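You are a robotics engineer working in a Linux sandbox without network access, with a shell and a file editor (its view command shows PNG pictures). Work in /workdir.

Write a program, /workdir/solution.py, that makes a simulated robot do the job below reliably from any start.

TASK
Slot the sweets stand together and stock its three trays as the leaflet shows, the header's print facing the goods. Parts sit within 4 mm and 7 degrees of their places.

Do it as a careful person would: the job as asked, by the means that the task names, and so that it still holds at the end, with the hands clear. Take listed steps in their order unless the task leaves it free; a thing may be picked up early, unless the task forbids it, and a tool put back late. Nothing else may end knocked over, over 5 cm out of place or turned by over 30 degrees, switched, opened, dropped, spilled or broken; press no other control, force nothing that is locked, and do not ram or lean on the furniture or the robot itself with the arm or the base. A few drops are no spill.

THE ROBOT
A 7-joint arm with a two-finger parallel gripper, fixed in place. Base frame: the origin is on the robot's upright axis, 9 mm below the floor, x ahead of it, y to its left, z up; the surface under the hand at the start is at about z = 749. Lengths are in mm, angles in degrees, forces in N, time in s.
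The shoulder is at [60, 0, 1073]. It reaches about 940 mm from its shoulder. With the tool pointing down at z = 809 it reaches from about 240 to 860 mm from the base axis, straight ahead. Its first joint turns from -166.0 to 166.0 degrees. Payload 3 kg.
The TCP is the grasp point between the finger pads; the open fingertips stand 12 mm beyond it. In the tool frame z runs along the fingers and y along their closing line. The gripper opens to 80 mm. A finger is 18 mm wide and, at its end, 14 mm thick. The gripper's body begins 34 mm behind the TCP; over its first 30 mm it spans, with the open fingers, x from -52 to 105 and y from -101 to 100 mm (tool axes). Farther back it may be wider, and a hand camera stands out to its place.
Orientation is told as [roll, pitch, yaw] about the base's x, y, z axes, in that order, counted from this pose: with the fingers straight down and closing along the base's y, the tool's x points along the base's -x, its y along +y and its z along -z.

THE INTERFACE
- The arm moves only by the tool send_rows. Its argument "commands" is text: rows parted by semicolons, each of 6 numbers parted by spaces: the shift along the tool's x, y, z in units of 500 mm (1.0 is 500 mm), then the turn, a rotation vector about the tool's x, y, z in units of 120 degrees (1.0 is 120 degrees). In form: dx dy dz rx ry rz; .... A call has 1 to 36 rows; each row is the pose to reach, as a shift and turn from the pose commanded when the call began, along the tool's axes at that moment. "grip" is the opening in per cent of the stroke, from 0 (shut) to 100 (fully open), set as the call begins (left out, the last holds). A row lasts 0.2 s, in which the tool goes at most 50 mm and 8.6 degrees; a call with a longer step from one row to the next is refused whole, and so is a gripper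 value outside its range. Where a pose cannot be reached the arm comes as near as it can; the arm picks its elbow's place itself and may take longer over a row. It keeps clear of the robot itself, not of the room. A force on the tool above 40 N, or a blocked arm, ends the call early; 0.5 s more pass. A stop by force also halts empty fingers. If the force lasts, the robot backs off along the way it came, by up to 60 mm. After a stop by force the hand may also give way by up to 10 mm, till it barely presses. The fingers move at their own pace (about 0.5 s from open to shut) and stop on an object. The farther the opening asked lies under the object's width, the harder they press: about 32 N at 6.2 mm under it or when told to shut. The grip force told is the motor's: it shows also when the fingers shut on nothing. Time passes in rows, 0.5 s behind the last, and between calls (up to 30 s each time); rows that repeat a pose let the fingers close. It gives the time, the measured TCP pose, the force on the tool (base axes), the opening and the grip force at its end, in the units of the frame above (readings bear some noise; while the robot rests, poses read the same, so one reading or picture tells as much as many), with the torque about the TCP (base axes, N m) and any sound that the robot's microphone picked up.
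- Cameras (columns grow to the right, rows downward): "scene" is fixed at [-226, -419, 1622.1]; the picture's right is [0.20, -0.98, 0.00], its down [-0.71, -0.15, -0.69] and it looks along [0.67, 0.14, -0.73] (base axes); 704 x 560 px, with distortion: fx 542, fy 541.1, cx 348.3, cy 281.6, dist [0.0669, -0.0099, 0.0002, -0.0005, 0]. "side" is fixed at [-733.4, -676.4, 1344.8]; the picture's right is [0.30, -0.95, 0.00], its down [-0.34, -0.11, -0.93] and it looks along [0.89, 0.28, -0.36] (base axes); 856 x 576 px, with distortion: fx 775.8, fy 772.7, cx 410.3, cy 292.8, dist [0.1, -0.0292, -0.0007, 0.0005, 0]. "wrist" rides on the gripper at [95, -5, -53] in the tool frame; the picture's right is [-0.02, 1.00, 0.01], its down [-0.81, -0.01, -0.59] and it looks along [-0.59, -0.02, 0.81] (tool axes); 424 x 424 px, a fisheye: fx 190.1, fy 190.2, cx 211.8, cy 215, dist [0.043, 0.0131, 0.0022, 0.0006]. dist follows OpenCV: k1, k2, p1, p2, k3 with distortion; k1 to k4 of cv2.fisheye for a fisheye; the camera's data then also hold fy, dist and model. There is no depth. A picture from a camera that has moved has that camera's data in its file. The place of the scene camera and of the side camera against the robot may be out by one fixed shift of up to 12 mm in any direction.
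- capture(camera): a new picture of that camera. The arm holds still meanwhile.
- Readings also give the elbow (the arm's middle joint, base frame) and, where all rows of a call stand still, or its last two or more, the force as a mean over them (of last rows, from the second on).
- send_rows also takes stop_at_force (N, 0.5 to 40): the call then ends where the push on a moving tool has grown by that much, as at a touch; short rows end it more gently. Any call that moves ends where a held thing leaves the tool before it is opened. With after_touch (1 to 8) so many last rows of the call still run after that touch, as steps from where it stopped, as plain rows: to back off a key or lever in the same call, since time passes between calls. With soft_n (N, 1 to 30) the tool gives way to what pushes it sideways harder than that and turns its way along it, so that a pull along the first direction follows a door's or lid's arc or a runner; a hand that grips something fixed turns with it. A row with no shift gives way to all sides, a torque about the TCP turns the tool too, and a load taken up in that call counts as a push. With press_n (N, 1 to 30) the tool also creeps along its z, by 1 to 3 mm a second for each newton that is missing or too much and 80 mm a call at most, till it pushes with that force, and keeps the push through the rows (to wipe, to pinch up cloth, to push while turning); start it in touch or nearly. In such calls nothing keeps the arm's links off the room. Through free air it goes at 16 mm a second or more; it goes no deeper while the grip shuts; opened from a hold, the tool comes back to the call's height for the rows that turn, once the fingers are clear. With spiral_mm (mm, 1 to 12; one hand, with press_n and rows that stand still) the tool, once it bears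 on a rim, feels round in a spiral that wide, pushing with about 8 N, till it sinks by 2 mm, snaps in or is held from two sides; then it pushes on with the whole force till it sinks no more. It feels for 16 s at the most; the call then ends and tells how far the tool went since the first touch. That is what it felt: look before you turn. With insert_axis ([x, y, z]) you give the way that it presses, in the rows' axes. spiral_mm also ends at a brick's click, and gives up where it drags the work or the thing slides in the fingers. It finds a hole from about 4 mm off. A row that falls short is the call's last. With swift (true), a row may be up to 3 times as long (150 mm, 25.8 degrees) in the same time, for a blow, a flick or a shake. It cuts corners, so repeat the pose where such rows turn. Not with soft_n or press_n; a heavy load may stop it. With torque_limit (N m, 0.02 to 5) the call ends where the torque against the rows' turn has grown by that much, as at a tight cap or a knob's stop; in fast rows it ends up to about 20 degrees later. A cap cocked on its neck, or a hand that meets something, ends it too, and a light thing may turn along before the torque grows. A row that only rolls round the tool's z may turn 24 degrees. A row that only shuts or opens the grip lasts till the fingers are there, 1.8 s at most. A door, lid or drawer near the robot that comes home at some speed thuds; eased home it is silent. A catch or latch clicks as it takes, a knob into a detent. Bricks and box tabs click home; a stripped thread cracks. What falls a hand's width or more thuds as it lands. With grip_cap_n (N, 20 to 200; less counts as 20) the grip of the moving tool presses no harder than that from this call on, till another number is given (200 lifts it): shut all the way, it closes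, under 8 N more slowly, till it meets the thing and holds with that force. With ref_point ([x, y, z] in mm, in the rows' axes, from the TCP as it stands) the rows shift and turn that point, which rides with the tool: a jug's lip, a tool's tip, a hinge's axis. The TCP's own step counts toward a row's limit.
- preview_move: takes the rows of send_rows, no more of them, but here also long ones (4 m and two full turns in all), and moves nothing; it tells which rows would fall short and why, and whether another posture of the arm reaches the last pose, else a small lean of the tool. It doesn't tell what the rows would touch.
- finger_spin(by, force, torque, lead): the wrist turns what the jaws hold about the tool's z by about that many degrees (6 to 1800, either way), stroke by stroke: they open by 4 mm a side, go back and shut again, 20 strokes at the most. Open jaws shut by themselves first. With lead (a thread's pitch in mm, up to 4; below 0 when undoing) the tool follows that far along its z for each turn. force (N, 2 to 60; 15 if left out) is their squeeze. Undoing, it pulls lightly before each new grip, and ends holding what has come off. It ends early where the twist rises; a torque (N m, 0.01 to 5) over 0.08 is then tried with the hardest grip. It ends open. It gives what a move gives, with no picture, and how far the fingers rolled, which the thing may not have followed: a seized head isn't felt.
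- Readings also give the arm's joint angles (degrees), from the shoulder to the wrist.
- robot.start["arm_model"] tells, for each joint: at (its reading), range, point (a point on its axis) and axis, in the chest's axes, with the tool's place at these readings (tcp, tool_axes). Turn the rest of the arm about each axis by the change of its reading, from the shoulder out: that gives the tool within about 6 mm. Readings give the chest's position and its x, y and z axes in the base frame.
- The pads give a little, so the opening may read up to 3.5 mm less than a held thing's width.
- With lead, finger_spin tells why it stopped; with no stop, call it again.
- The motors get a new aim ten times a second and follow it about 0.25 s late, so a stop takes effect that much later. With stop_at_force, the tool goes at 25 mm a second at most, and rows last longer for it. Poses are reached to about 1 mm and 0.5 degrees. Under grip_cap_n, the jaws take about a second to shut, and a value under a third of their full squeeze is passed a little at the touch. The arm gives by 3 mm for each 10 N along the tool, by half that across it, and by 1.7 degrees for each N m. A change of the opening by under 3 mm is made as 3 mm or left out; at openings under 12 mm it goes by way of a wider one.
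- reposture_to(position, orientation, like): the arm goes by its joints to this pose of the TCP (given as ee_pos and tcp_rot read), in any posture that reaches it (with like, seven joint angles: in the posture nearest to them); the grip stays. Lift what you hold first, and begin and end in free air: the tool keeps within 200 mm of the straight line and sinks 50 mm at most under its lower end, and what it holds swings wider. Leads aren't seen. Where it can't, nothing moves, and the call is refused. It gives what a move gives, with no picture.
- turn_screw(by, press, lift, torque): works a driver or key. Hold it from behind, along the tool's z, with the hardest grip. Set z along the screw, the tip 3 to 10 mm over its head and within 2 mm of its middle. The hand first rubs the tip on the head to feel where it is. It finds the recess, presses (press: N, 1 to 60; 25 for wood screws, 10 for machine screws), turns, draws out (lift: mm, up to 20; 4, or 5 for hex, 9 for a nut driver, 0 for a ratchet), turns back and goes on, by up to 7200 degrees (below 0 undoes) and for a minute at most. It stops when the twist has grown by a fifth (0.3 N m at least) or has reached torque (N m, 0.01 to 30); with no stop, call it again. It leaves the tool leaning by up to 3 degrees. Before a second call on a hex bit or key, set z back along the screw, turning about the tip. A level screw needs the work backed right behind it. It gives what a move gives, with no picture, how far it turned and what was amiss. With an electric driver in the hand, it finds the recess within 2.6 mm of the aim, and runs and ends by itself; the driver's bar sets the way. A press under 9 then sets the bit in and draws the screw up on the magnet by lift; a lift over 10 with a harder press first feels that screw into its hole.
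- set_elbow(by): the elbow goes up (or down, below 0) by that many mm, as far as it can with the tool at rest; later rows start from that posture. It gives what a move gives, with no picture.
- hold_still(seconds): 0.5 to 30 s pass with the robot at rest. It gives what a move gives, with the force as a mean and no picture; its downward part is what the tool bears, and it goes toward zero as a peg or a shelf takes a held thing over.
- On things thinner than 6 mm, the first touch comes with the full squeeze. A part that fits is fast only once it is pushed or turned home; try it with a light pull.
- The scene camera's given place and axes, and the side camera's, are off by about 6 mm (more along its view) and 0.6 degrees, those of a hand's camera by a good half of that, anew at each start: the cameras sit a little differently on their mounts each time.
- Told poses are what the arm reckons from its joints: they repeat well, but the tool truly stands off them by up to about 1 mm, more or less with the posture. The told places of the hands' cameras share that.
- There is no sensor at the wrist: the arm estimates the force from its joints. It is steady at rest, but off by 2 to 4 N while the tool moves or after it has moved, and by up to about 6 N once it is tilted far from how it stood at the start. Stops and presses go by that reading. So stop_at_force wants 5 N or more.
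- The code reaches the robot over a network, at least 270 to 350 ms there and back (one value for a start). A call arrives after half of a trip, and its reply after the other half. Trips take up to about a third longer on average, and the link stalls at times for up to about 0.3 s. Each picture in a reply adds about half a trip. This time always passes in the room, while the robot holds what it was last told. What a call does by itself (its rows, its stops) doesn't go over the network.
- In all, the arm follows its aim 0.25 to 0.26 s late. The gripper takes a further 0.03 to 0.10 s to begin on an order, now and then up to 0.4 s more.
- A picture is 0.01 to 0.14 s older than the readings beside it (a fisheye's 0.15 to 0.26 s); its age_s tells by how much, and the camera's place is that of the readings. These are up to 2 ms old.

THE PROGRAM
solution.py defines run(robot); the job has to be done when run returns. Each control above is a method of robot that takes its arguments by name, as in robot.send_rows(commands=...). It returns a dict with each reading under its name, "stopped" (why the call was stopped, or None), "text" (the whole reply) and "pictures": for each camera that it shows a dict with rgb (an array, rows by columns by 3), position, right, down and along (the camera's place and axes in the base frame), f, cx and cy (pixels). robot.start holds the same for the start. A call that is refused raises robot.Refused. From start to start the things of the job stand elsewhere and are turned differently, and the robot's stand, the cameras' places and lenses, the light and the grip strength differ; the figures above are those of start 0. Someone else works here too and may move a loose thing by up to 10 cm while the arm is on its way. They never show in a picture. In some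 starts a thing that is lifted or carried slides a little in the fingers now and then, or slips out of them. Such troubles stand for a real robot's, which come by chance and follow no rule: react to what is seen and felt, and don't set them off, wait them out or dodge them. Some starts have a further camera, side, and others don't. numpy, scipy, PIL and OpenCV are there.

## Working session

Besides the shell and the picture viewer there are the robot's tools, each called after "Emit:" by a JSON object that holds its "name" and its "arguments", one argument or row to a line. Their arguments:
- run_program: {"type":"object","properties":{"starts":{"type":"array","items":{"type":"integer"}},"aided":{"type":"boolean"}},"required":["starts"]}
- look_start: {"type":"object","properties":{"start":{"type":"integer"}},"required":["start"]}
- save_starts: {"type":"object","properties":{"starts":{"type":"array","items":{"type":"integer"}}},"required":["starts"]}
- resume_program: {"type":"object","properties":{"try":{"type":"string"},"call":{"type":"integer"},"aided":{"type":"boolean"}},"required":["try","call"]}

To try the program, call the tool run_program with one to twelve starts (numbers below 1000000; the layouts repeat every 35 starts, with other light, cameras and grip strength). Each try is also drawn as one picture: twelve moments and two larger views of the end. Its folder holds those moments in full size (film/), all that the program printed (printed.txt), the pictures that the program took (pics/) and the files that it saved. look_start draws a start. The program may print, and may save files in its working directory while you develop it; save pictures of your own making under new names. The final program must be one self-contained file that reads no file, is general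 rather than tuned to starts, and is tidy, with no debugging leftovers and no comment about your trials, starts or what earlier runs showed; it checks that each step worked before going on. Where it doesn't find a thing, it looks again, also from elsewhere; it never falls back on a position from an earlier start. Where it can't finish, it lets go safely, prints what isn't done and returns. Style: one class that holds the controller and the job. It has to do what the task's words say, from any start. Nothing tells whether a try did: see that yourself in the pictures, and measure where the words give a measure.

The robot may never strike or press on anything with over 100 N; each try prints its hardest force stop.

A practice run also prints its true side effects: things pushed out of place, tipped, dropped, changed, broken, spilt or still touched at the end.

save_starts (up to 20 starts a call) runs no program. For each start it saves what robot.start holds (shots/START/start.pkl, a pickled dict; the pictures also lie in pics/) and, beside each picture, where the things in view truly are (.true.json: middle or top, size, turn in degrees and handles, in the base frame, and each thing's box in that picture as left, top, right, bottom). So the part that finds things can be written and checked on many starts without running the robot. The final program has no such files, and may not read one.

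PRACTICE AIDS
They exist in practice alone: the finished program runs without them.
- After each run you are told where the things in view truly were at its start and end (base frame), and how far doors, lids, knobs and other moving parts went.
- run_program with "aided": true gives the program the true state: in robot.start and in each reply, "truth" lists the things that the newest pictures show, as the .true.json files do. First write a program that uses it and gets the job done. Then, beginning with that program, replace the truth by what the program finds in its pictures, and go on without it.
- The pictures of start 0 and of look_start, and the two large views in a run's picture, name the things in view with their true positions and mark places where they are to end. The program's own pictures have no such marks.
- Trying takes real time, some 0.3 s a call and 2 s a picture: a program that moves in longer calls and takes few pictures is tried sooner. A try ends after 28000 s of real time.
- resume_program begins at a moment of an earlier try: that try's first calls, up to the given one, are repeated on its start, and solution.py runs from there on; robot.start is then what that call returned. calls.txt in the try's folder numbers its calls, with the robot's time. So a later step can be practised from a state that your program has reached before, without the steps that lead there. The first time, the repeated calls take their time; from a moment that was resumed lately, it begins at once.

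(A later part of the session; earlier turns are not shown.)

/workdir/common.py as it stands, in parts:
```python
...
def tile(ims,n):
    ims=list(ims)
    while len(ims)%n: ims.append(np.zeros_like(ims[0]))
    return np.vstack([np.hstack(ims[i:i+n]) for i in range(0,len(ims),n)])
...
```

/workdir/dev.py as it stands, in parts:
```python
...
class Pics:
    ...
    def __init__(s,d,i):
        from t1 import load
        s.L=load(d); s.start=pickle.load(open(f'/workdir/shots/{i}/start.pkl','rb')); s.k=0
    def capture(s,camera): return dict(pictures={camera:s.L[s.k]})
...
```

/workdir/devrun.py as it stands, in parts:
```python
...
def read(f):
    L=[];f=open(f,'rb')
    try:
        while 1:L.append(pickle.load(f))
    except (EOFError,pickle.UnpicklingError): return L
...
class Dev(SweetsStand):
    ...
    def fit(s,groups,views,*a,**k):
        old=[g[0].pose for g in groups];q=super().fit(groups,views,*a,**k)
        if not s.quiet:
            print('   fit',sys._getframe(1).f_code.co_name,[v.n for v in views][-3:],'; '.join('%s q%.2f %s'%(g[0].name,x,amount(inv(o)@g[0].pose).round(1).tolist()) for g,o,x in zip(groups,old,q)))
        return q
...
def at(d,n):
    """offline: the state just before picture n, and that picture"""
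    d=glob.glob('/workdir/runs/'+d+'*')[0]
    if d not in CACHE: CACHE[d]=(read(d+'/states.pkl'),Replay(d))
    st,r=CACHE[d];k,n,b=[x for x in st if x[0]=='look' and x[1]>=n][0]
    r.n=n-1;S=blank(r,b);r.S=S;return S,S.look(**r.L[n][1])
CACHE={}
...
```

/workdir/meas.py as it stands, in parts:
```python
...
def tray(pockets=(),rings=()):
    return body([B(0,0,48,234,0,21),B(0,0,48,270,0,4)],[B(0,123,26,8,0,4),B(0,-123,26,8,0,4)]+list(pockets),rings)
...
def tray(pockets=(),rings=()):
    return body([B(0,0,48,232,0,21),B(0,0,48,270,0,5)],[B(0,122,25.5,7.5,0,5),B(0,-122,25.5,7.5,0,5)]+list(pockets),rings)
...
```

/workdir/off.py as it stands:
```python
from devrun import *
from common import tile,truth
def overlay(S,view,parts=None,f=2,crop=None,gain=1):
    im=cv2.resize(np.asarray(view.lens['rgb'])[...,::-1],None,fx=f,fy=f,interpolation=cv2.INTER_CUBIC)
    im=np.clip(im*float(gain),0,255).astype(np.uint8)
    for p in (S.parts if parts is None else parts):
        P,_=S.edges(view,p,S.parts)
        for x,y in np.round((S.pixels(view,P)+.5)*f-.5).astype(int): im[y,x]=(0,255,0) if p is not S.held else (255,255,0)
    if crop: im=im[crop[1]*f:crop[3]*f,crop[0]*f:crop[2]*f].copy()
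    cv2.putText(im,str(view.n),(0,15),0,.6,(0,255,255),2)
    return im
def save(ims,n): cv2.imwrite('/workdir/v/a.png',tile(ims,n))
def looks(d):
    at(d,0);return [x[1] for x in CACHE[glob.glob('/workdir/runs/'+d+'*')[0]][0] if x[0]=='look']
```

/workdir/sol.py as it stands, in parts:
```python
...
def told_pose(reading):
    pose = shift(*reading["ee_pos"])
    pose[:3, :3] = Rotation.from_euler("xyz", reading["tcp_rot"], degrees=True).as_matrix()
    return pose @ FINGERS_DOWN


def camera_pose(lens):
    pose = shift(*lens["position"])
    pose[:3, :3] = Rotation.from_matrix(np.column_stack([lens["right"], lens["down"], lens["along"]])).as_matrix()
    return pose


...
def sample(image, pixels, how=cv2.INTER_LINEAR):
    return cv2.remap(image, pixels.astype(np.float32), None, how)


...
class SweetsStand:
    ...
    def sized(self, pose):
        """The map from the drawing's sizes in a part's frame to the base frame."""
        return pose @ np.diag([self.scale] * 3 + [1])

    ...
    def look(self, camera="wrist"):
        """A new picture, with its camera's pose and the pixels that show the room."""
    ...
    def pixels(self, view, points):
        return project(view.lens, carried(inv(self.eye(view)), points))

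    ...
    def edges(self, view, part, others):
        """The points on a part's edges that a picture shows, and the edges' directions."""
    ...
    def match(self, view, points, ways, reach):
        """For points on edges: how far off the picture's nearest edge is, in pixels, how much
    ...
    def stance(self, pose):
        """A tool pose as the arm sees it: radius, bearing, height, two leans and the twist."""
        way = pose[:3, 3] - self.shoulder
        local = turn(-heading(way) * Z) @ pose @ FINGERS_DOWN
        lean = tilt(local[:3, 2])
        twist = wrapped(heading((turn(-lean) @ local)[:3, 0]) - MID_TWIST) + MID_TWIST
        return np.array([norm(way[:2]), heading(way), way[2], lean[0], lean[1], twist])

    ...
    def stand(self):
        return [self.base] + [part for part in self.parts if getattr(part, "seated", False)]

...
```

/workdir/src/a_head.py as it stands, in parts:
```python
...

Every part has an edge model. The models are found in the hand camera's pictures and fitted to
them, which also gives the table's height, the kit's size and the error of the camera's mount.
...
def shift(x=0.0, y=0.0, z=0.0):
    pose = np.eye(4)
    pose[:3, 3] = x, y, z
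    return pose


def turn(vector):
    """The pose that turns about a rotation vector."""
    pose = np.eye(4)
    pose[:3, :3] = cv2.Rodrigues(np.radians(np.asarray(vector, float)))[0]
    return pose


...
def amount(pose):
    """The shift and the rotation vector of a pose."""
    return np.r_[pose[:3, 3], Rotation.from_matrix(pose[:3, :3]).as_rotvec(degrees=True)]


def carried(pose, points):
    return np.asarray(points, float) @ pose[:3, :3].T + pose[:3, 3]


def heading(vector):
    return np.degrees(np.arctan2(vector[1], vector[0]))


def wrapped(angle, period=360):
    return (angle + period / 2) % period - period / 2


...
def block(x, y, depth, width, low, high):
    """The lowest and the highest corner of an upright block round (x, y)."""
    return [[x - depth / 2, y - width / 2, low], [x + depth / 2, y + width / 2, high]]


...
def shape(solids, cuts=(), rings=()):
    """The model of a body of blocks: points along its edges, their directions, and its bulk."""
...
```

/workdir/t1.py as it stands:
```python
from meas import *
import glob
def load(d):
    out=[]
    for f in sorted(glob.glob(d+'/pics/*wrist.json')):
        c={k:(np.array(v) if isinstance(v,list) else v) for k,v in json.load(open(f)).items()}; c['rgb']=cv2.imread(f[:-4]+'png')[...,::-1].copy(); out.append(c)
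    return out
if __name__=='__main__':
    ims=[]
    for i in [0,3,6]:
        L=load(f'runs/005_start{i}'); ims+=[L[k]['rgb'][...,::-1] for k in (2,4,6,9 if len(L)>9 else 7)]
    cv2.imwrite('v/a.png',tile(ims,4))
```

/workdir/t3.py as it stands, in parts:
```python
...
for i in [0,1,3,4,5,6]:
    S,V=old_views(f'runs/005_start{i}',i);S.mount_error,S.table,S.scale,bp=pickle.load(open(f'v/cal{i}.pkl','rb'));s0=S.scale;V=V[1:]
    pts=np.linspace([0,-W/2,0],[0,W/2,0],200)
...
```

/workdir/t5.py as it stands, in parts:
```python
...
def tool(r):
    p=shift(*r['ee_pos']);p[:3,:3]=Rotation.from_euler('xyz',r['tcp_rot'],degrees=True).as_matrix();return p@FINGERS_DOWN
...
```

```bash
cd /workdir && d=$(ls -d runs/*|tail -1); echo $d; head -8 $d/out.txt| cut -c1-200; tail -n +9 $d/out.txt | grep -E "==|!|down|plan|spiral|put.*(pack|tube)" | cut -c1-150
```

```text
runs/008_start2
[-2.6, 0.1, 1.2] [-67.6, -0.4, 20.4, 179.9, 35.1, -180.0]
[-1.8, 1.8, 1.9] [-59.9, -0.1, 20.0, 179.9, 35.0, -180.0]
[-0.4, 1.1, 1.6] [-51.7, -0.2, 20.6, 179.9, 35.1, -180.0]
[-0.9, 1.4, 0.8] [-43.2, -0.1, 20.7, 179.9, 35.1, -180.0]
   fit run [11] rack q0.99 [17.8, 0.2, 0.0, -0.0, 0.0, 0.1]
== header @11 t=305 cpu=1
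   plan ((0, 30, 91), 90, 0, 0, 0) 3.5 21.74090690171814 13.740906901718143 0
   fit pick [15] header q0.99 [-0.9, 1.3, -0.1, 0.1, 0.0, -0.2]
   down [ 0.24  0.3  -1.2   0.15 -0.15  0.11] [-3.3, -0.7, 4.8]
== mint pack @33 t=346 cpu=2
   plan ((0, 0, np.float64(52.0)), 0, 0, 180, 0) 3.3 55.40906901718142 47.40906901718142 0
  !51 [-0.3, -0.5, 2.7] ['stopped in row 5: F']
   down [-0.04 -0.24 13.85 -0.16  0.2   0.11] [-0.3, -0.5, 2.7]
  !53 [1.2, -2.0, 9.5] ['mean force: [-0.23, -1.83, 8.06]', 'the tool went since the first touch: [0.2, -1.4, -3.5]']
   spiral [ 1.01 -1.84 10.44  0.04  0.55 -0.74] [1.2, -2.0, 9.5]
   fit put [57] mint pack q0.51 [-1.2, 0.2, -2.5, -0.8, -1.5, 1.6]
== mint pack @57 t=404 cpu=3
   plan ((0, 0, np.float64(52.0)), 90, 0, 180, 0) 7.5 38.574987959449786 30.574987959449782 8.086181669053985
  !75 [-0.9, -2.2, -1.4] ['stopped in row 5: F']
   down [ 0.08 -0.09 13.78 -0.21  0.06  0.1 ] [-0.9, -2.2, -1.4]
  !77 [-3.6, -3.6, 12.0] ['mean force: [-0.87, -1.61, 8.1]', 'the tool went since the first touch: [-0.7, 2.9, -1.1]']
   spiral [-2.32  1.12 -0.79 -0.84  0.51 -1.14] [-3.6, -3.6, 12.0]
   fit put [81] mint pack q0.91 [0.6, -1.6, -0.7, -0.6, 0.6, -1.0]
== lemon pack @81 t=465 cpu=4
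   plan ((0, 0, np.float64(52.0)), 90, 7, 180, 0) 9.9 38.574987959449786 30.574987959449782 8.512202480325186
   down [ 0.23  0.42  7.09 -0.14 -0.16  0.18] [-0.9, 0.1, 1.3]
   fit put [103] lemon pack q0.80 [0.4, 0.4, 0.6, 0.1, 0.0, 0.3]
== cherry pack @103 t=506 cpu=5
   plan ((0, 0, np.float64(52.0)), 90, 0, 180, 0) 8.5 38.574987959449786 30.574987959449782 7.681443742097031
  !120 [-0.5, -1.7, 0.9] ['stopped in row 4: F']
   down [ 0.69  0.21 14.98 -0.13  0.24 -0.07] [-0.5, -1.7, 0.9]
  !122 [0.9, -1.1, 1.2] ['mean force: [-0.82, -1.36, 6.49]', 'the tool went since the first touch: [-4.0, 0.9, -14.7]', 'stopped in row 10: it sank an
   spiral [-1.97 -0.94 -0.54 -0.83 -1.11 -0.32] [0.9, -1.1, 1.2]
   fit put [126] cherry pack q0.85 [-0.1, -1.3, -1.3, -0.5, 1.1, -0.2]
== cherry pack @126 t=551 cpu=7
   plan ((0, 0, np.float64(56.0)), 90, -7, 180, 180) 13.4 32.574987959449786 30.574987959449782 4.96975897302616
  !143 [-1.1, -1.6, 1.8] ['stopped in row 4: F']
   down [-0.2   0.27 13.23  0.11 -0.23  0.09] [-1.1, -1.6, 1.8]
  !145 [-1.1, -1.5, 0.7] ['mean force: [-1.15, -1.28, 2.58]', 'out of reach, approached as far as the arm can: row 10 (row 10: joint 7 at its end (1 i
   spiral [-0.93 -3.62  1.02 -0.02 -0.19  0.01] [-1.1, -1.5, 0.7]
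   fit put [149] cherry pack q0.95 [-0.9, 0.3, -0.8, 0.1, -0.3, -0.7]
== hazelnut tube @149 t=600 cpu=8
   plan ((0, 0, np.float64(68.0)), 0, 0, 330, 30) 2.9 49.98475400969012 41.98475400969012 0
   down [ 0.1   0.49 -0.46  0.21  0.08 -0.1 ] [0.0, -1.4, 3.1]
   fit put [170] hazelnut tube q0.96 [0.1, 0.4, 0.8, 0.4, 0.0, -0.0]
== peanut tube @170 t=638 cpu=10
   plan ((0, 0, np.float64(68.0)), 0, -7, 50, 40) 10.5 49.98475400969012 41.98475400969012 0
   down [ 0.55 -0.39 -0.18 -0.13 -0.07  0.05] [0.0, -0.5, 4.5]
   fit put [190] peanut tube q0.97 [-0.6, -1.2, 0.6, 0.1, 0.1, -0.0]
== raisin tube @190 t=676 cpu=14
   plan ((0, 0, np.float64(72.0)), 0, 24, 310, 130) 15.6 49.98475400969012 41.98475400969012 0
  !207 [-0.9, -1.8, -0.4] ['stopped in row 5: F']
   down [ 0.52  0.44 13.51  0.1  -0.14  0.33] [-0.9, -1.8, -0.4]
  !209 [0.3, -0.2, 1.6] ['mean force: [-1.08, -1.94, 7.32]', 'the tool went since the first touch: [3.0, -0.9, -14.0]', 'stopped in row 10: it sank an
   spiral [ 1.11  1.62 -0.69  0.88  1.59  0.66] [0.3, -0.2, 1.6]
   fit put [213] raisin tube q0.89 [-0.7, 0.0, -1.0, 0.9, 1.1, -0.0]
== peanut tube @213 t=726 cpu=17
   plan ((0, 0, np.float64(68.0)), 0, 24, 320, 130) 12.3 49.98475400969012 41.98475400969012 0
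   down [ 0.47 -0.13 -1.33 -0.11 -0.2  -0.12] [-0.5, -1.0, 2.0]
   fit put [235] peanut tube q0.94 [-0.9, 0.9, -1.3, 0.6, 0.9, 0.0]
== hazelnut tube @235 t=772 cpu=20
   plan ((0, 0, np.float64(68.0)), 0, -15, 290, 50) 8.4 49.98475400969012 41.98475400969012 0
   down [ 0.1   0.18 -0.46  0.23  0.15 -0.06] [-1.1, 0.3, 4.1]
   fit put [257] hazelnut tube q0.97 [-0.5, 0.8, 0.2, -0.3, -0.3, -0.0]
== rose pack @257 t=816 cpu=22
   plan ((0, 0, np.float64(75.0)), 0, -24, 180, 0) 10.0 65.69656299690632 57.696562996906316 0
  !275 [-0.1, -0.4, 0.9] ['stopped in row 5: F']
   down [-0.03  0.24 14.94  0.29 -0.08  0.26] [-0.1, -0.4, 0.9]
  !277 [2.6, -1.8, 6.2] ['mean force: [0.09, -0.22, 7.57]', 'the tool went since the first touch: [-1.6, -1.6, -2.0]']
   spiral [-0.7  -1.77 13.27 -0.04 -0.15  0.22] [2.6, -1.8, 6.2]
   fit put [281] rose pack q0.54 [1.3, 0.2, -0.5, -0.3, -2.1, 0.1]
== pistachio pack @281 t=875 cpu=25
   plan ((0, 0, np.float64(78.0)), 0, 0, 180, 0) 17.1 65.69656299690632 57.696562996906316 11.145352025721763
  !294 [-0.2, -0.3, -0.9] ['stopped in row 16: F']
  !297 [-0.9, -1.3, 3.9] ['stopped in row 4: F']
   down [ 1.02  0.75 21.6   0.48 -0.43  0.05] [-0.9, -1.3, 3.9]
  !299 [3.6, -0.9, 8.2] ['mean force: [0.36, -0.8, 8.05]', 'the tool went since the first touch: [-0.9, -0.4, 0.1]']
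   spiral [ 0.25 -0.1  21.54  0.67 -0.3  -2.21] [3.6, -0.9, 8.2]
   fit put [303] pistachio pack q0.38 [0.1, 0.3, -1.1, 2.2, 0.4, -1.0]
== pistachio pack @303 t=930 cpu=27
no plan
== rose pack @303 t=930 cpu=27
   plan ((0, 0, np.float64(75.0)), 0, -24, 180, 0) 10.5 65.69656299690632 57.696562996906316 0
  !320 [-0.9, 1.2, 3.3] ['stopped in row 3: F']
   down [-0.9  -0.6  15.12 -0.24 -0.08 -0.11] [-0.9, 1.2, 3.3]
  !322 [-2.5, 0.5, 10.6] ['mean force: [-0.5, 0.15, 7.98]', 'the tool went since the first touch: [-2.1, -0.2, -1.3]']
   spiral [-2.91 -0.67 13.88  0.03 -0.11  1.75] [-2.5, 0.5, 10.6]
   fit put [326] rose pack q0.68 [-0.2, 0.0, 0.4, -1.2, -0.5, 1.6]
== end @326 t=986 cpu=29
```

```bash
cd /workdir && python3 - <<'EOF'
from off import *
def zoom(d,n,f=6,w=60,part=None):
    S,v=at(d,n);c=S.pixels(v,S.held.pose[None,:3,3])[0].astype(int).clip(w,424-w)
    return overlay(S,v,f=f,crop=(c[0]-w,c[1]-w,c[0]+w,c[1]+w),gain=1.2)
save([zoom('008',n,5,55) for n in (49,52,76,121,276,321)],3)
EOF
```

```text
(no output)
```

View /workdir/v/a.png

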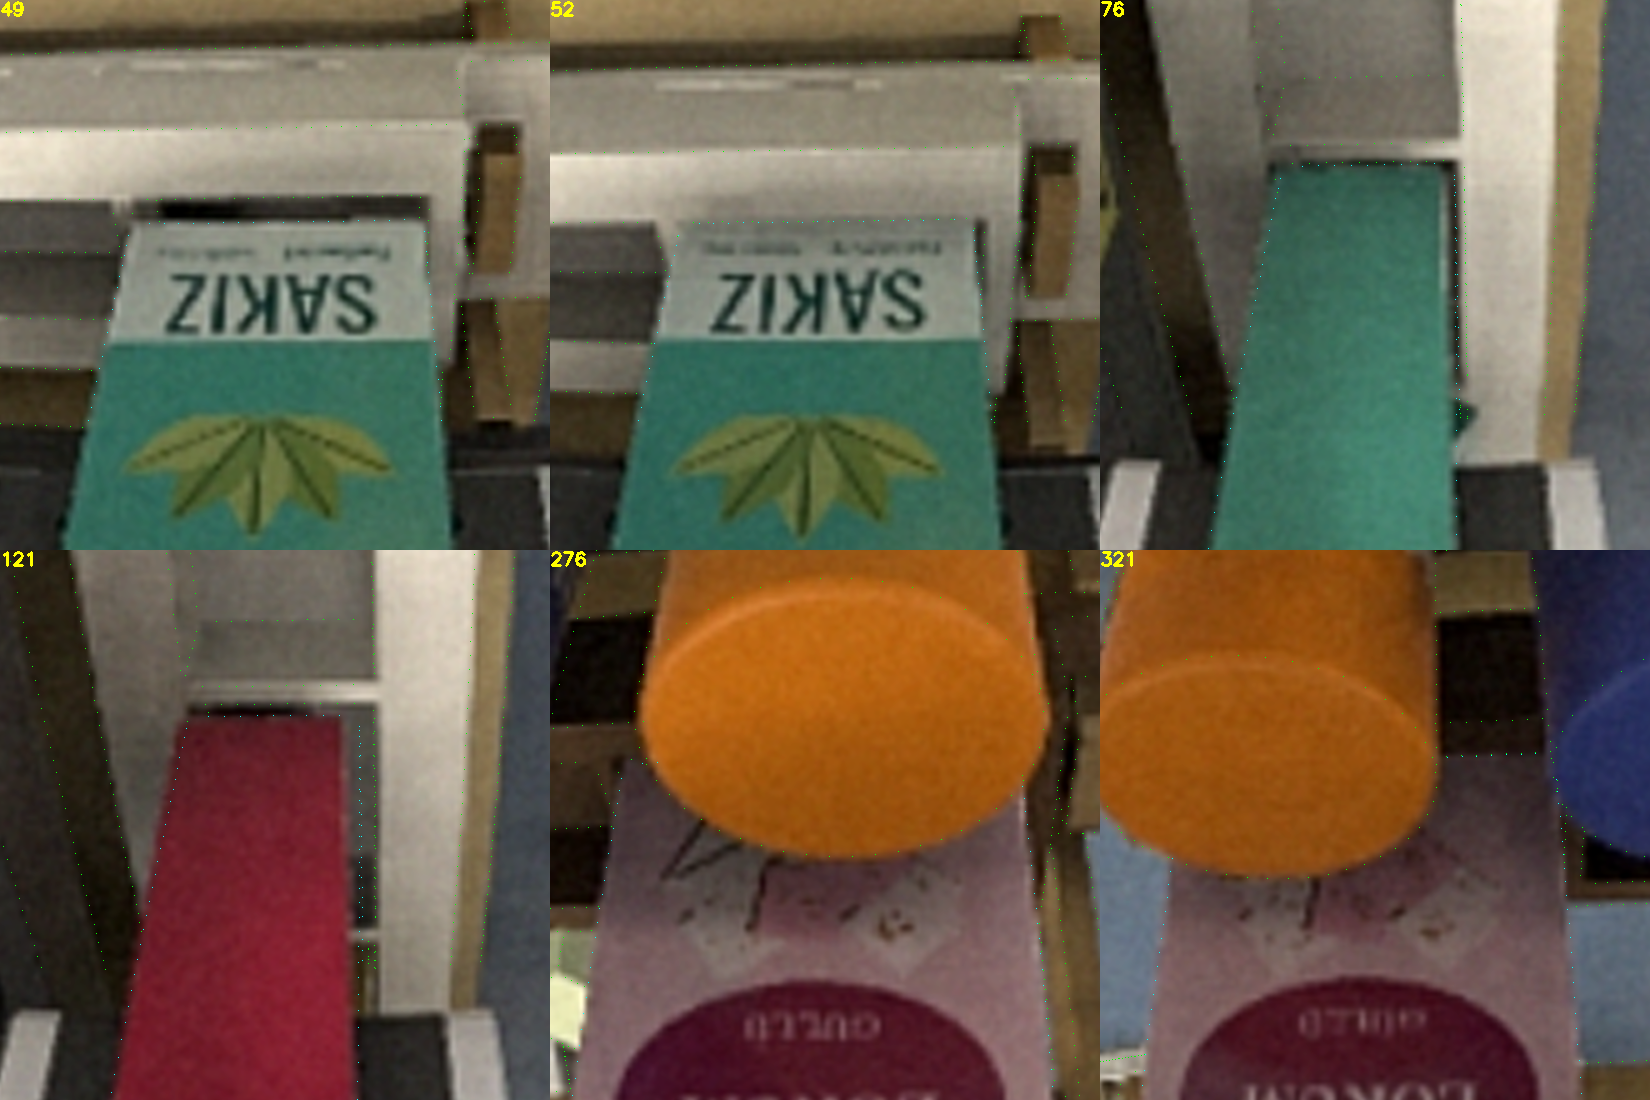

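```bash
cd /workdir && cat >> off.py <<'EOF'
def peaks(S,v,part,a,b,w,th=6):
    """edge positions along a line a..b in the part's frame, averaged over +-w"""
    a,b=np.array(a,float),np.array(b,float);n=int(norm(b-a)*20);L=np.linspace(a,b,n);P=L[None]+np.linspace(-1,1,9)[:,None,None]*np.array(w)
    p=sample(v.rgb,S.pixels(v,carried(S.sized(part.pose),P)),cv2.INTER_CUBIC).mean(0)
    from scipy.ndimage import gaussian_filter1d as G;from scipy.signal import find_peaks
    g=norm(G(p,3,axis=0,order=1),axis=1)*20;k=find_peaks(g,height=th*3,distance=14)[0];ax=abs(b-a).argmax()
    return L[k,ax].round(2).tolist()
def zoom(d,n,f=5,w=55):
    S,v=at(d,n);c=S.pixels(v,S.held.pose[None,:3,3])[0].astype(int).clip(w,424-w)
    return overlay(S,v,f=f,crop=(c[0]-w,c[1]-w,c[0]+w,c[1]+w),gain=1.2)
EOF
python3 - <<'EOF'
from off import *
for n in (80,86,100,106,120,126):
    S,v=at('007',n);S.quiet=True;t=TIERS[(n-80)//20];p=[q for q in S.parts if q.name==t.tray][0];S.fit([[p]],[v],(2,2,2,1,1,1))
    e=carried(inv(S.sized(p.pose)),S.eye(v)[:3,3]);y=min(t.pockets,key=lambda y:abs(y-e[1]))
    print(t.tray,e.round(),'x',peaks(S,v,p,[-28,y,21],[28,y,21],[0,1.5,0],4),'y',peaks(S,v,p,[0,y-75,21],[0,y+75,21],[1.5,0,0],4))
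for n in (67,73):
    S,v=at('007',n)
ims=[]
for d,n in [('006_start2',6),('006_start32',10),('007',76)]:
    S,v=at(d,n) if d=='007' else at(d,looks(d)[7]);S.parts=[];v.opening2=v.opening
    P=Record(shape=shape([block(0,s*(v.opening/2+4),18,8,-6,12) for s in(1,-1)]),pose=v.tool@np.diag([1/S.scale]*3+[1]))
    P.pose=told_pose(S.reading)@np.diag([1/S.scale]*3+[1]);v.tool=shift(z=1e4);S.parts=[P]
    ims.append(overlay(S,v,f=6,crop=(80,260,344,345),gain=1.6))
save(ims,1)
EOF
```

```text
white tray [ 11. 100. 125.] x [-24.05, -12.14, -7.93, 12.29, 24.05] y [21.4, 23.7, 24.4, 27.45, 64.87, 66.32, 69.07, 73.07, 84.82, 100.83, 102.93, 103.93, 108.38, 109.53, 111.13, 116.13, 119.33, 120.04, 122.29, 130.29, 131.54, 146.64, 147.44, 148.24]
white tray [-68. 388. 369.] x [] y []
black tray [ 10. 100. 125.] x [-23.9, -18.04, 17.89, 23.95] y [27.25, 62.92, 72.32, 106.73, 107.93, 115.78, 119.03, 122.29, 129.59, 130.39, 146.64, 147.44, 148.24]
black tray [-163.  440.  367.] x [-18.69, -14.54, 23.5, 24.35, 25.6] y []
brown tray [ 11.  50. 125.] x [-23.85, -17.14, -13.49, 13.39, 17.29, 24.15] y [-1.38, 1.67, 7.62, 49.98, 54.18, 55.03, 57.63, 98.25, 99.05]
brown tray [120. 368. 367.] x [] y []
```

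View /workdir/v/a.png

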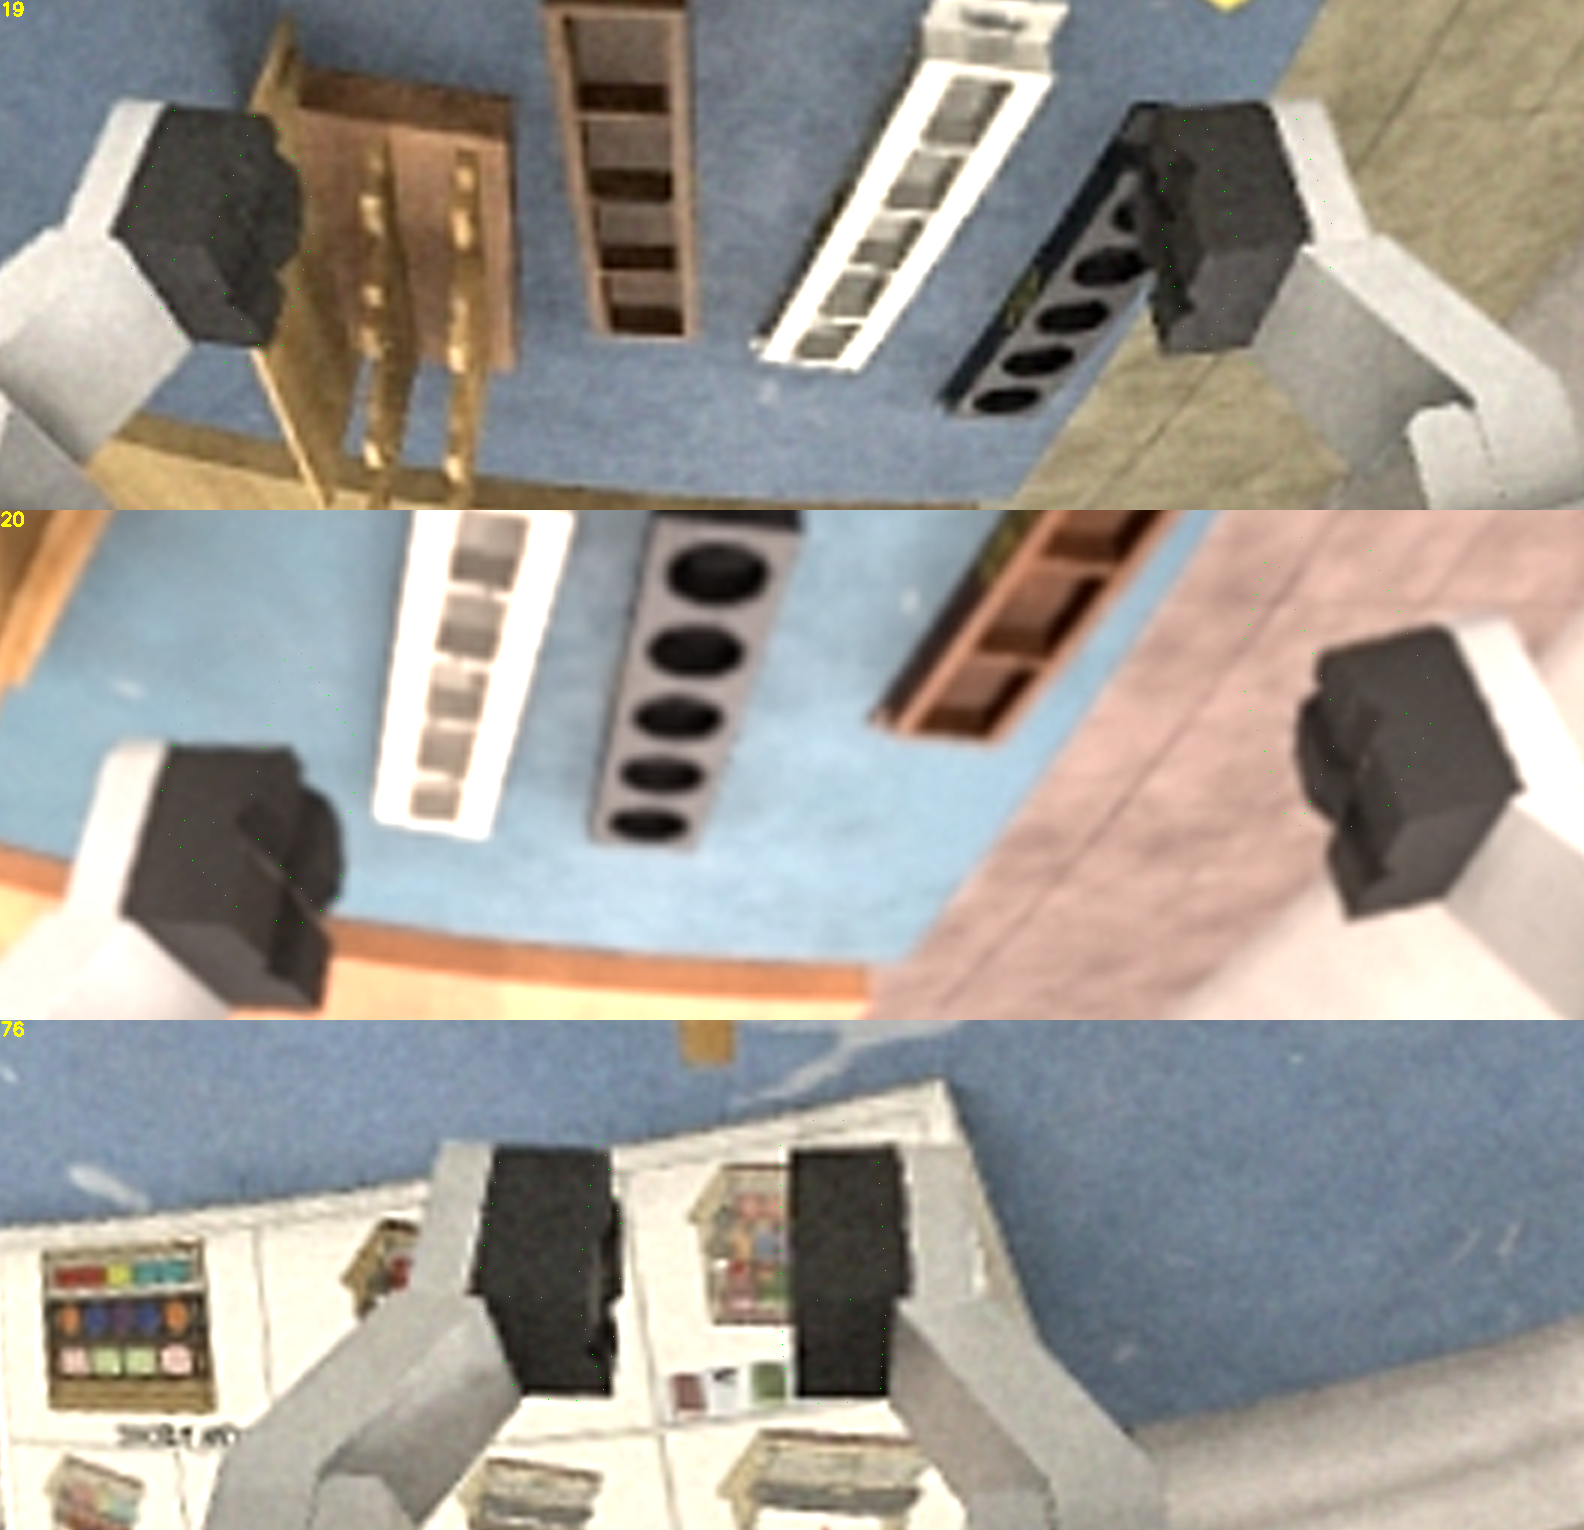

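```bash
cd /workdir && python3 - <<'EOF'
from off import *
S,v=at('008',11)
for d in ['007_start2','008_start2','006_start32','006_start0']:
    R=[]
    for n,(m,k,r) in enumerate(read(f'runs/{d}/log.pkl')):
        if m=='send_rows':
            T=told_pose(r);st=S.stance(T);j=r['joint angles'];_,w,e=S.arm(T);a,_,u=carried(turn(-st[1]*Z),w-e)
            R.append([n,st[0],st[3],st[4],st[5],-j[6]-st[5],j[1],j[2],j[4],j[5],np.degrees(np.arctan2(a,-u))-12+st[4],norm(e-r['elbow'])])
    R=np.array(R);print(d);print(R[::max(1,len(R)//(16 if d<'009' and d>'008' else 5))].round().astype(int))
EOF
```

```text
007_start2
[[  1 493   0   0   0  -1  -2 -20  -1  46  46   5]
 [ 34 726  10 -16  24   2  37  21  -4  30  30  46]
 [ 63 708   0   0  44  -4  36  10  -8  57  57  21]
 [ 93 346   0  -1  71   0  12   1   0   4   4   3]
 [123 577   0   0  50  -9  38  10 -14  24  24  35]
 [154 482   0   0  73  -1   0   1  -1  40  41   1]]
008_start2
[[   1  454    1    0   69    1    4    3    1   28   29    1]
 [  17  715    0    0   50   -7   48   12  -12   48   48   32]
 [  36  552    0    0  -25    9   25  -16   14   31   30   38]
 [  56  379   -1   -2  -31   -2   -4    5   -1   22   22    2]
 [  75  359    0   -1   64   -1    2    3   -1   13   13    2]
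 [  95  344   -6    2   69  -13  -11   -3  -14   29   28    5]
 [ 114  333    0    0   77   -5  -16  -14   -7   28   28   22]
 [ 133  505   -4   -6  -32   -4   24   -8   -3   11   11   16]
 [ 154  549    0    0    1    6   28   -7    8   26   26   20]
 [ 174  355    7    0   88   24    2  -29   28   17   14   15]
 [ 194  248   13   20  -32   19   -6   -7   16   41   38    2]
 [ 214  395  -22   -9  114  -42   -9    3  -45   31   18    6]
 [ 233  382  -22  -11  118  -61   -2    0  -65   24    4   17]
 [ 252  376   11  -11   45   41   -7   13   48   16    8   16]
 [ 271  465  -11  -22  -26  -45   -4  -17  -52   13    5   17]
 [ 291  447    0   -1  -19   -8  -13  -33  -10   46   46   39]
 [ 311  459   19  -14   54    9  -27 -120   -7    4    0  129]]
006_start32
[[  1 533   0   0 -84   0   4   0   0  47  47   0]
 [  7 501   0   0   0  -1 -10  -8  -2  67  67   7]
 [ 15 507   0   0  84  -4  -7 -35  -5  58  58  21]
 [ 21 516  23   5  17  23   5 -20  27  62  54  15]
 [ 28 515  -1   0 -86  -2   2  26  -2  48  48   5]]
006_start0
[[  1 426   0   0   9   0 -20  -1   0  57  57   3]
 [ 14 540   0   0  86   0   0 -30   0  59  59   1]
 [ 25 584 -24   5 -11 -21  15   6 -28  66  58  15]
 [ 37 620   0   0  60  -2  11  15  -3  72  72  13]
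 [ 49 440   0  -1 -57  -3 -22 -10  -4  66  66  22]
 [ 62 598   0  -6 -34  -3   7  24  -4  53  53  14]]
```

```bash
cd /workdir && cat > t6.py <<'EOF'
from off import *
from t1 import load
def old(i):
    class R:
        start=pickle.load(open(f'shots/{i}/start.pkl','rb'));n=0
        def capture(s,camera): return dict(pictures={camera:s.c})
    r=R();S=Dev(r);V=[]
    for r.c in load(f'runs/005_start{i}')[1:]: V.append(S.look())
    S.mount_error,S.table,S.scale,bp=pickle.load(open(f'v/cal{i}.pkl','rb'));S.base=Record(name='base',shape=BASE,pose=bp);S.parts=[S.base];return S,V
def new(i):
    d=f'006_start{i}';S,_=at(d,looks(d)[12]);s0=read(f'runs/{d}/log.pkl')[0][2];m=inv(told_pose(s0))@camera_pose(s0['pictures']['wrist'])
    V=[at(d,n)[1] for n in looks(d)[:12]]
    for v in V:v.tool=v.told@inv(m)
    return S,V
SETS=[(i,)+old(i) for i in(3,4,5,6)]+[(i,)+new(i) for i in(0,1,2,32)]
if __name__=='__main__':
  A=[]
  for i,S,V in SETS:
    o=[]
    for a,b,ax in [((8.8,1.5,12.2),(8.8,6.5,12.2),2),((-8.8,1.5,-6),(-8.8,6.5,-6),2),((8.8,8,-4),(8.8,8,1),1),((8.8,8,5),(8.8,8,10),1),((-6,8,-6),(6,8,-6),1)]:
        for s in(1,-1):
            m=[]
            for v in V:
                P=(np.linspace(a,b,5)+[0,v.opening/2,0])*[1,s,1];w=np.subtract(b,a)/norm(np.subtract(b,a))
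                f=S.match(v,carried(v.tool,P),np.tile(v.tool[:3,:3]@w,(5,1)),4);m+=list(f.miss/(f.slope@v.tool[:3,ax]))
            o.append(np.median(m))
    A.append(o);print(i,np.round(o,2),V[0].opening)
  print(np.mean(A,0).round(2))
EOF
python3 t6.py
```

```text
3 [-2.16 -2.15  1.12  1.16  1.58 -0.73  1.47 -0.63 -0.46  1.37] 80.1
4 [ 0.42 -0.25 -0.87 -0.74  0.91 -0.47  0.54 -0.32  1.3  -0.68] 80.0
5 [ 0.45  0.07  0.24  0.34  1.51 -0.58  1.24 -0.38  0.5   0.46] 80.1
6 [-1.34 -0.51 -0.19  0.19  1.01 -1.36  0.78 -1.18  0.3  -0.41] 80.0
0 [ 0.02  0.12  0.05  0.03  0.4  -1.11  0.1  -0.85 -0.3  -0.23] 80.2
1 [-0.07 -0.55 -0.15  0.05  1.13 -1.16  0.99 -0.84  0.41 -0.23] 80.0
2 [-2.48 -2.46  0.61  0.69  1.01 -0.58  2.2  -0.45  0.79  1.12] 79.9
32 [-2.12 -2.27  0.84  0.78  1.36 -1.14  1.18 -0.99 -0.35  0.77] 80.1
[-0.91 -1.    0.21  0.31  1.11 -0.89  1.06 -0.71  0.27  0.27]
```

```bash
cd /workdir && cat > t7.py <<'EOF'
from off import *
d='008';N=looks(d);marks=[x[1] for x in CACHE[glob.glob('/workdir/runs/008*')[0]][0] if x[0]=='mark']
def level(T):
    y=T[:3,1];return shift(*T[:3,3])@turn((heading(y)-90)*Z)
for a,b in zip(marks[1:],marks[2:]):
    ns=[n for n in N if a<n<=b]
    if not ns: continue
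    S,v=at(d,ns[1]);p=S.held;F=level(S.tool)
    # snap
    rel=inv(F)@p.pose;yaw=wrapped(heading(rel[:3,0]),90)*(not p.shape.round)
    S0,v0=at(d,ns[0]);p0=S0.parts[[q is p for q in S.parts].index(True)];S0.quiet=True;p0.pose[2,3]=S0.table;S0.fit([[p0]],[v0],(4,4,0.05,0,0,3))
    rel=inv(F)@p0.pose;yaw=wrapped(heading(rel[:3,0]),90)*(not p.shape.round)
    grip=inv(S.tool)@F@shift(y=-rel[1,3])@rel@turn(-yaw*Z)
    o=[]
    for n in ns[3:6]:
        S,v=at(d,n);S.quiet=True;p=S.held;p.pose=S.tool@grip
        tier=[t for t in TIERS if p.name in t.stock][0];tray=[q for q in S.parts if q.name==tier.tray][0]
        S.fit([S.stand()],[v],(3,3,.5,.2,.2,1),(5,3,2,2));t0=tray.pose
        qt,=S.fit([[tray]],[v],(.5,.5,.1,.05,.05,.2),(3,2,2))
        p1=p.pose;q,=S.fit([[p]],[v],(.3,.2,.05,.1,.2,.1),(3,2,2),pivot=level(S.tool))
        r=inv(tray.pose)@p.pose;y=min(tier.pockets,key=lambda y:abs(y*S.scale-r[1,3]))
        o.append('q%.2f %s h%s'%(q,np.round([r[0,3],r[1,3]-y*S.scale,r[2,3]-21*S.scale],1),(level(S.tool)[:3,:3].T@(p.pose-p1)[:3,3])[:2].round(1)))
    print(p.name[:5],'STUCK' if len(ns)>7 else 'ok   ',round(rel[1,3],1),round(yaw,1),' | '.join(o),amount(inv(t0)@tray.pose)[:3].round(1))
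EOF
python3 t7.py
```

```text
mint  STUCK 0.2 0.1 q0.81 [ 1.9  0.5 21.4] h[0.4 0.4] | q0.76 [0.8 0.8 4.8] h[0.3 0.3] | q0.88 [ 0.9  1.  -0.3] h[0.1 0.3] [-0.1 -0.1 -0. ]
mint  STUCK -2.0 -0.4 q0.68 [-1.1 -0.1 59.3] h[0.5 0.6] | q0.87 [-0.5  0.7  2.7] h[0.4 0.7] | q0.77 [-1.   0.4 -0.4] h[-0.1  0.7] [-0.1  0.   0. ]
lemon ok    -0.8 0.1 q0.73 [-0.2 -0.7 59.3] h[0.2 0.5] | q0.97 [-1.4 -1.3  2.1] h[0.2 0.7] | q0.93 [-0.7 -0.4 -6.8] h[0.3 0.6] [ 0.4 -0.1 -0.1]
cherr STUCK 0.2 -0.2 q0.90 [-0.2  0.3 60.4] h[0.4 0.7] | q0.79 [-1.4 -0.   3.3] h[0.4 0.7] | q0.83 [-3.4 -1.4 -0.8] h[0.3 0.6] [ 0.4 -0.1 -0. ]
cherr STUCK -0.7 -0.1 q0.64 [ 0.2 -2.2 62.3] h[0.4 0.1] | q0.52 [-0.6 -0.9  4.2] h[0.3 0.2] | q0.54 [-0.7 -2.4 -1.1] h[0.2 0.2] [ 0.5 -0.4 -0. ]
hazel ok    -0.3 0.0 q0.86 [ 0.3  1.2 21.2] h[0.4 0.3] | q0.77 [1.4 0.2 3.9] h[0.3 0.5] | q0.91 [  0.7  -0.  -14.7] h[0.1 0.5] [-0.6  0.2 -0.1]
peanu ok    0.5 0.0 q0.77 [-0.  -0.2 20.4] h[0.5 0.6] | q0.75 [0.1 0.1 4.2] h[0.4 0.6] | q0.74 [ -0.7   0.7 -15.1] h[0.1 0.5] [-0.3  0.3 -0.1]
raisi STUCK 0.1 -0.0 q0.86 [-0.5 -0.3 20.6] h[0.4 0.2] | q0.78 [0.9 0.  4.3] h[0.5 0.2] | q0.66 [ 1.4 -2.2 -1. ] h[0.3 0.3] [-0.2 -0.  -0. ]
peanu ok    -0.0 0.0 q0.87 [ 0.8  0.6 21.4] h[-0.   0.2] | q0.82 [0.4 0.1 5. ] h[-0.1  0.2] | q0.78 [ -0.    0.2 -15.1] h[-0.2  0.2] [-0.3 -0.   0. ]
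hazel ok    -0.5 -0.0 q0.92 [-0.6  1.  19.9] h[0.5 0.3] | q0.86 [-0.7  0.8  4.6] h[0.6 0.3] | q0.77 [ -0.    0.4 -15.2] h[0.1 0.3] [-0.3 -0.2 -0. ]
rose  STUCK -0.4 0.2 q0.80 [ 1.6  0.5 21.7] h[0.6 0.4] | q0.81 [1.2 0.4 4.2] h[0.7 0.5] | q0.82 [1.  0.1 0.3] h[0.6 0.5] [ 0.1 -0.  -0. ]
pista STUCK -0.2 -0.4 q0.78 [ 1.1  0.4 75.6] h[0.4 0.3] | q0.77 [0.1 0.5 8.2] h[0.3 0.3] | q0.77 [-0.9 -0.2  7.2] h[0.3 0.3] [0.2 0.3 0. ]
rose  STUCK -2.3 1.6 q0.76 [ 2.9  0.9 18.9] h[1.2 0.4] | q0.70 [2.2 1.8 3.3] h[0.8 0.3] | q0.63 [ 2.8  2.5 -0.1] h[0.3 0.2] [ 0.3 -0.4 -0. ]
```

```bash
cd /workdir && cat > t8.py <<'EOF'
from off import *
d='008';N=looks(d);ims=[]
for a in (57,303,126):
    n=[n for n in N if n>a][0];S1,_=at(d,n+1);k=[q is S1.held for q in S1.parts].index(True)
    for sp in [(4,4,.3,.3,.3,3),(4,4,.05,0,0,3)]:
        S,v=at(d,n);p=S.parts[k];S.fit([[p]],[v],sp)
        c=S.pixels(v,p.pose[None,:3,3]+35*Z)[0].astype(int);w=60
        im=cv2.resize(v.lens['rgb'][c[1]-w:c[1]+w,c[0]-w:c[0]+w,::-1],None,fx=4,fy=4,interpolation=2)
        for x,y in (S.pixels(v,S.edges(v,p,S.parts)[0])-c+w+.5)*4: cv2.circle(im,(int(x),int(y)),1,(0,255,0),-1)
        ims.append(im)
save(ims[::2]+ims[1::2],3)
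EOF
python3 t8.py
```

```text
   fit <module> [61] mint pack q0.94 [1.2, -0.6, -0.0, -0.1, -0.1, 1.1]
   fit <module> [61] mint pack q0.93 [1.1, -0.5, 0.0, 0.0, 0.0, 1.0]
   fit <module> [306] rose pack q0.98 [-1.2, 0.1, -0.3, 0.1, 0.4, 0.5]
   fit <module> [306] rose pack q0.95 [-0.6, -0.1, -0.0, 0.0, 0.0, 0.8]
   fit <module> [130] cherry pack q0.97 [0.7, -0.5, -0.3, -0.1, -0.0, 0.0]
   fit <module> [130] cherry pack q0.97 [0.8, -0.1, -0.0, 0.0, 0.0, 0.0]
```

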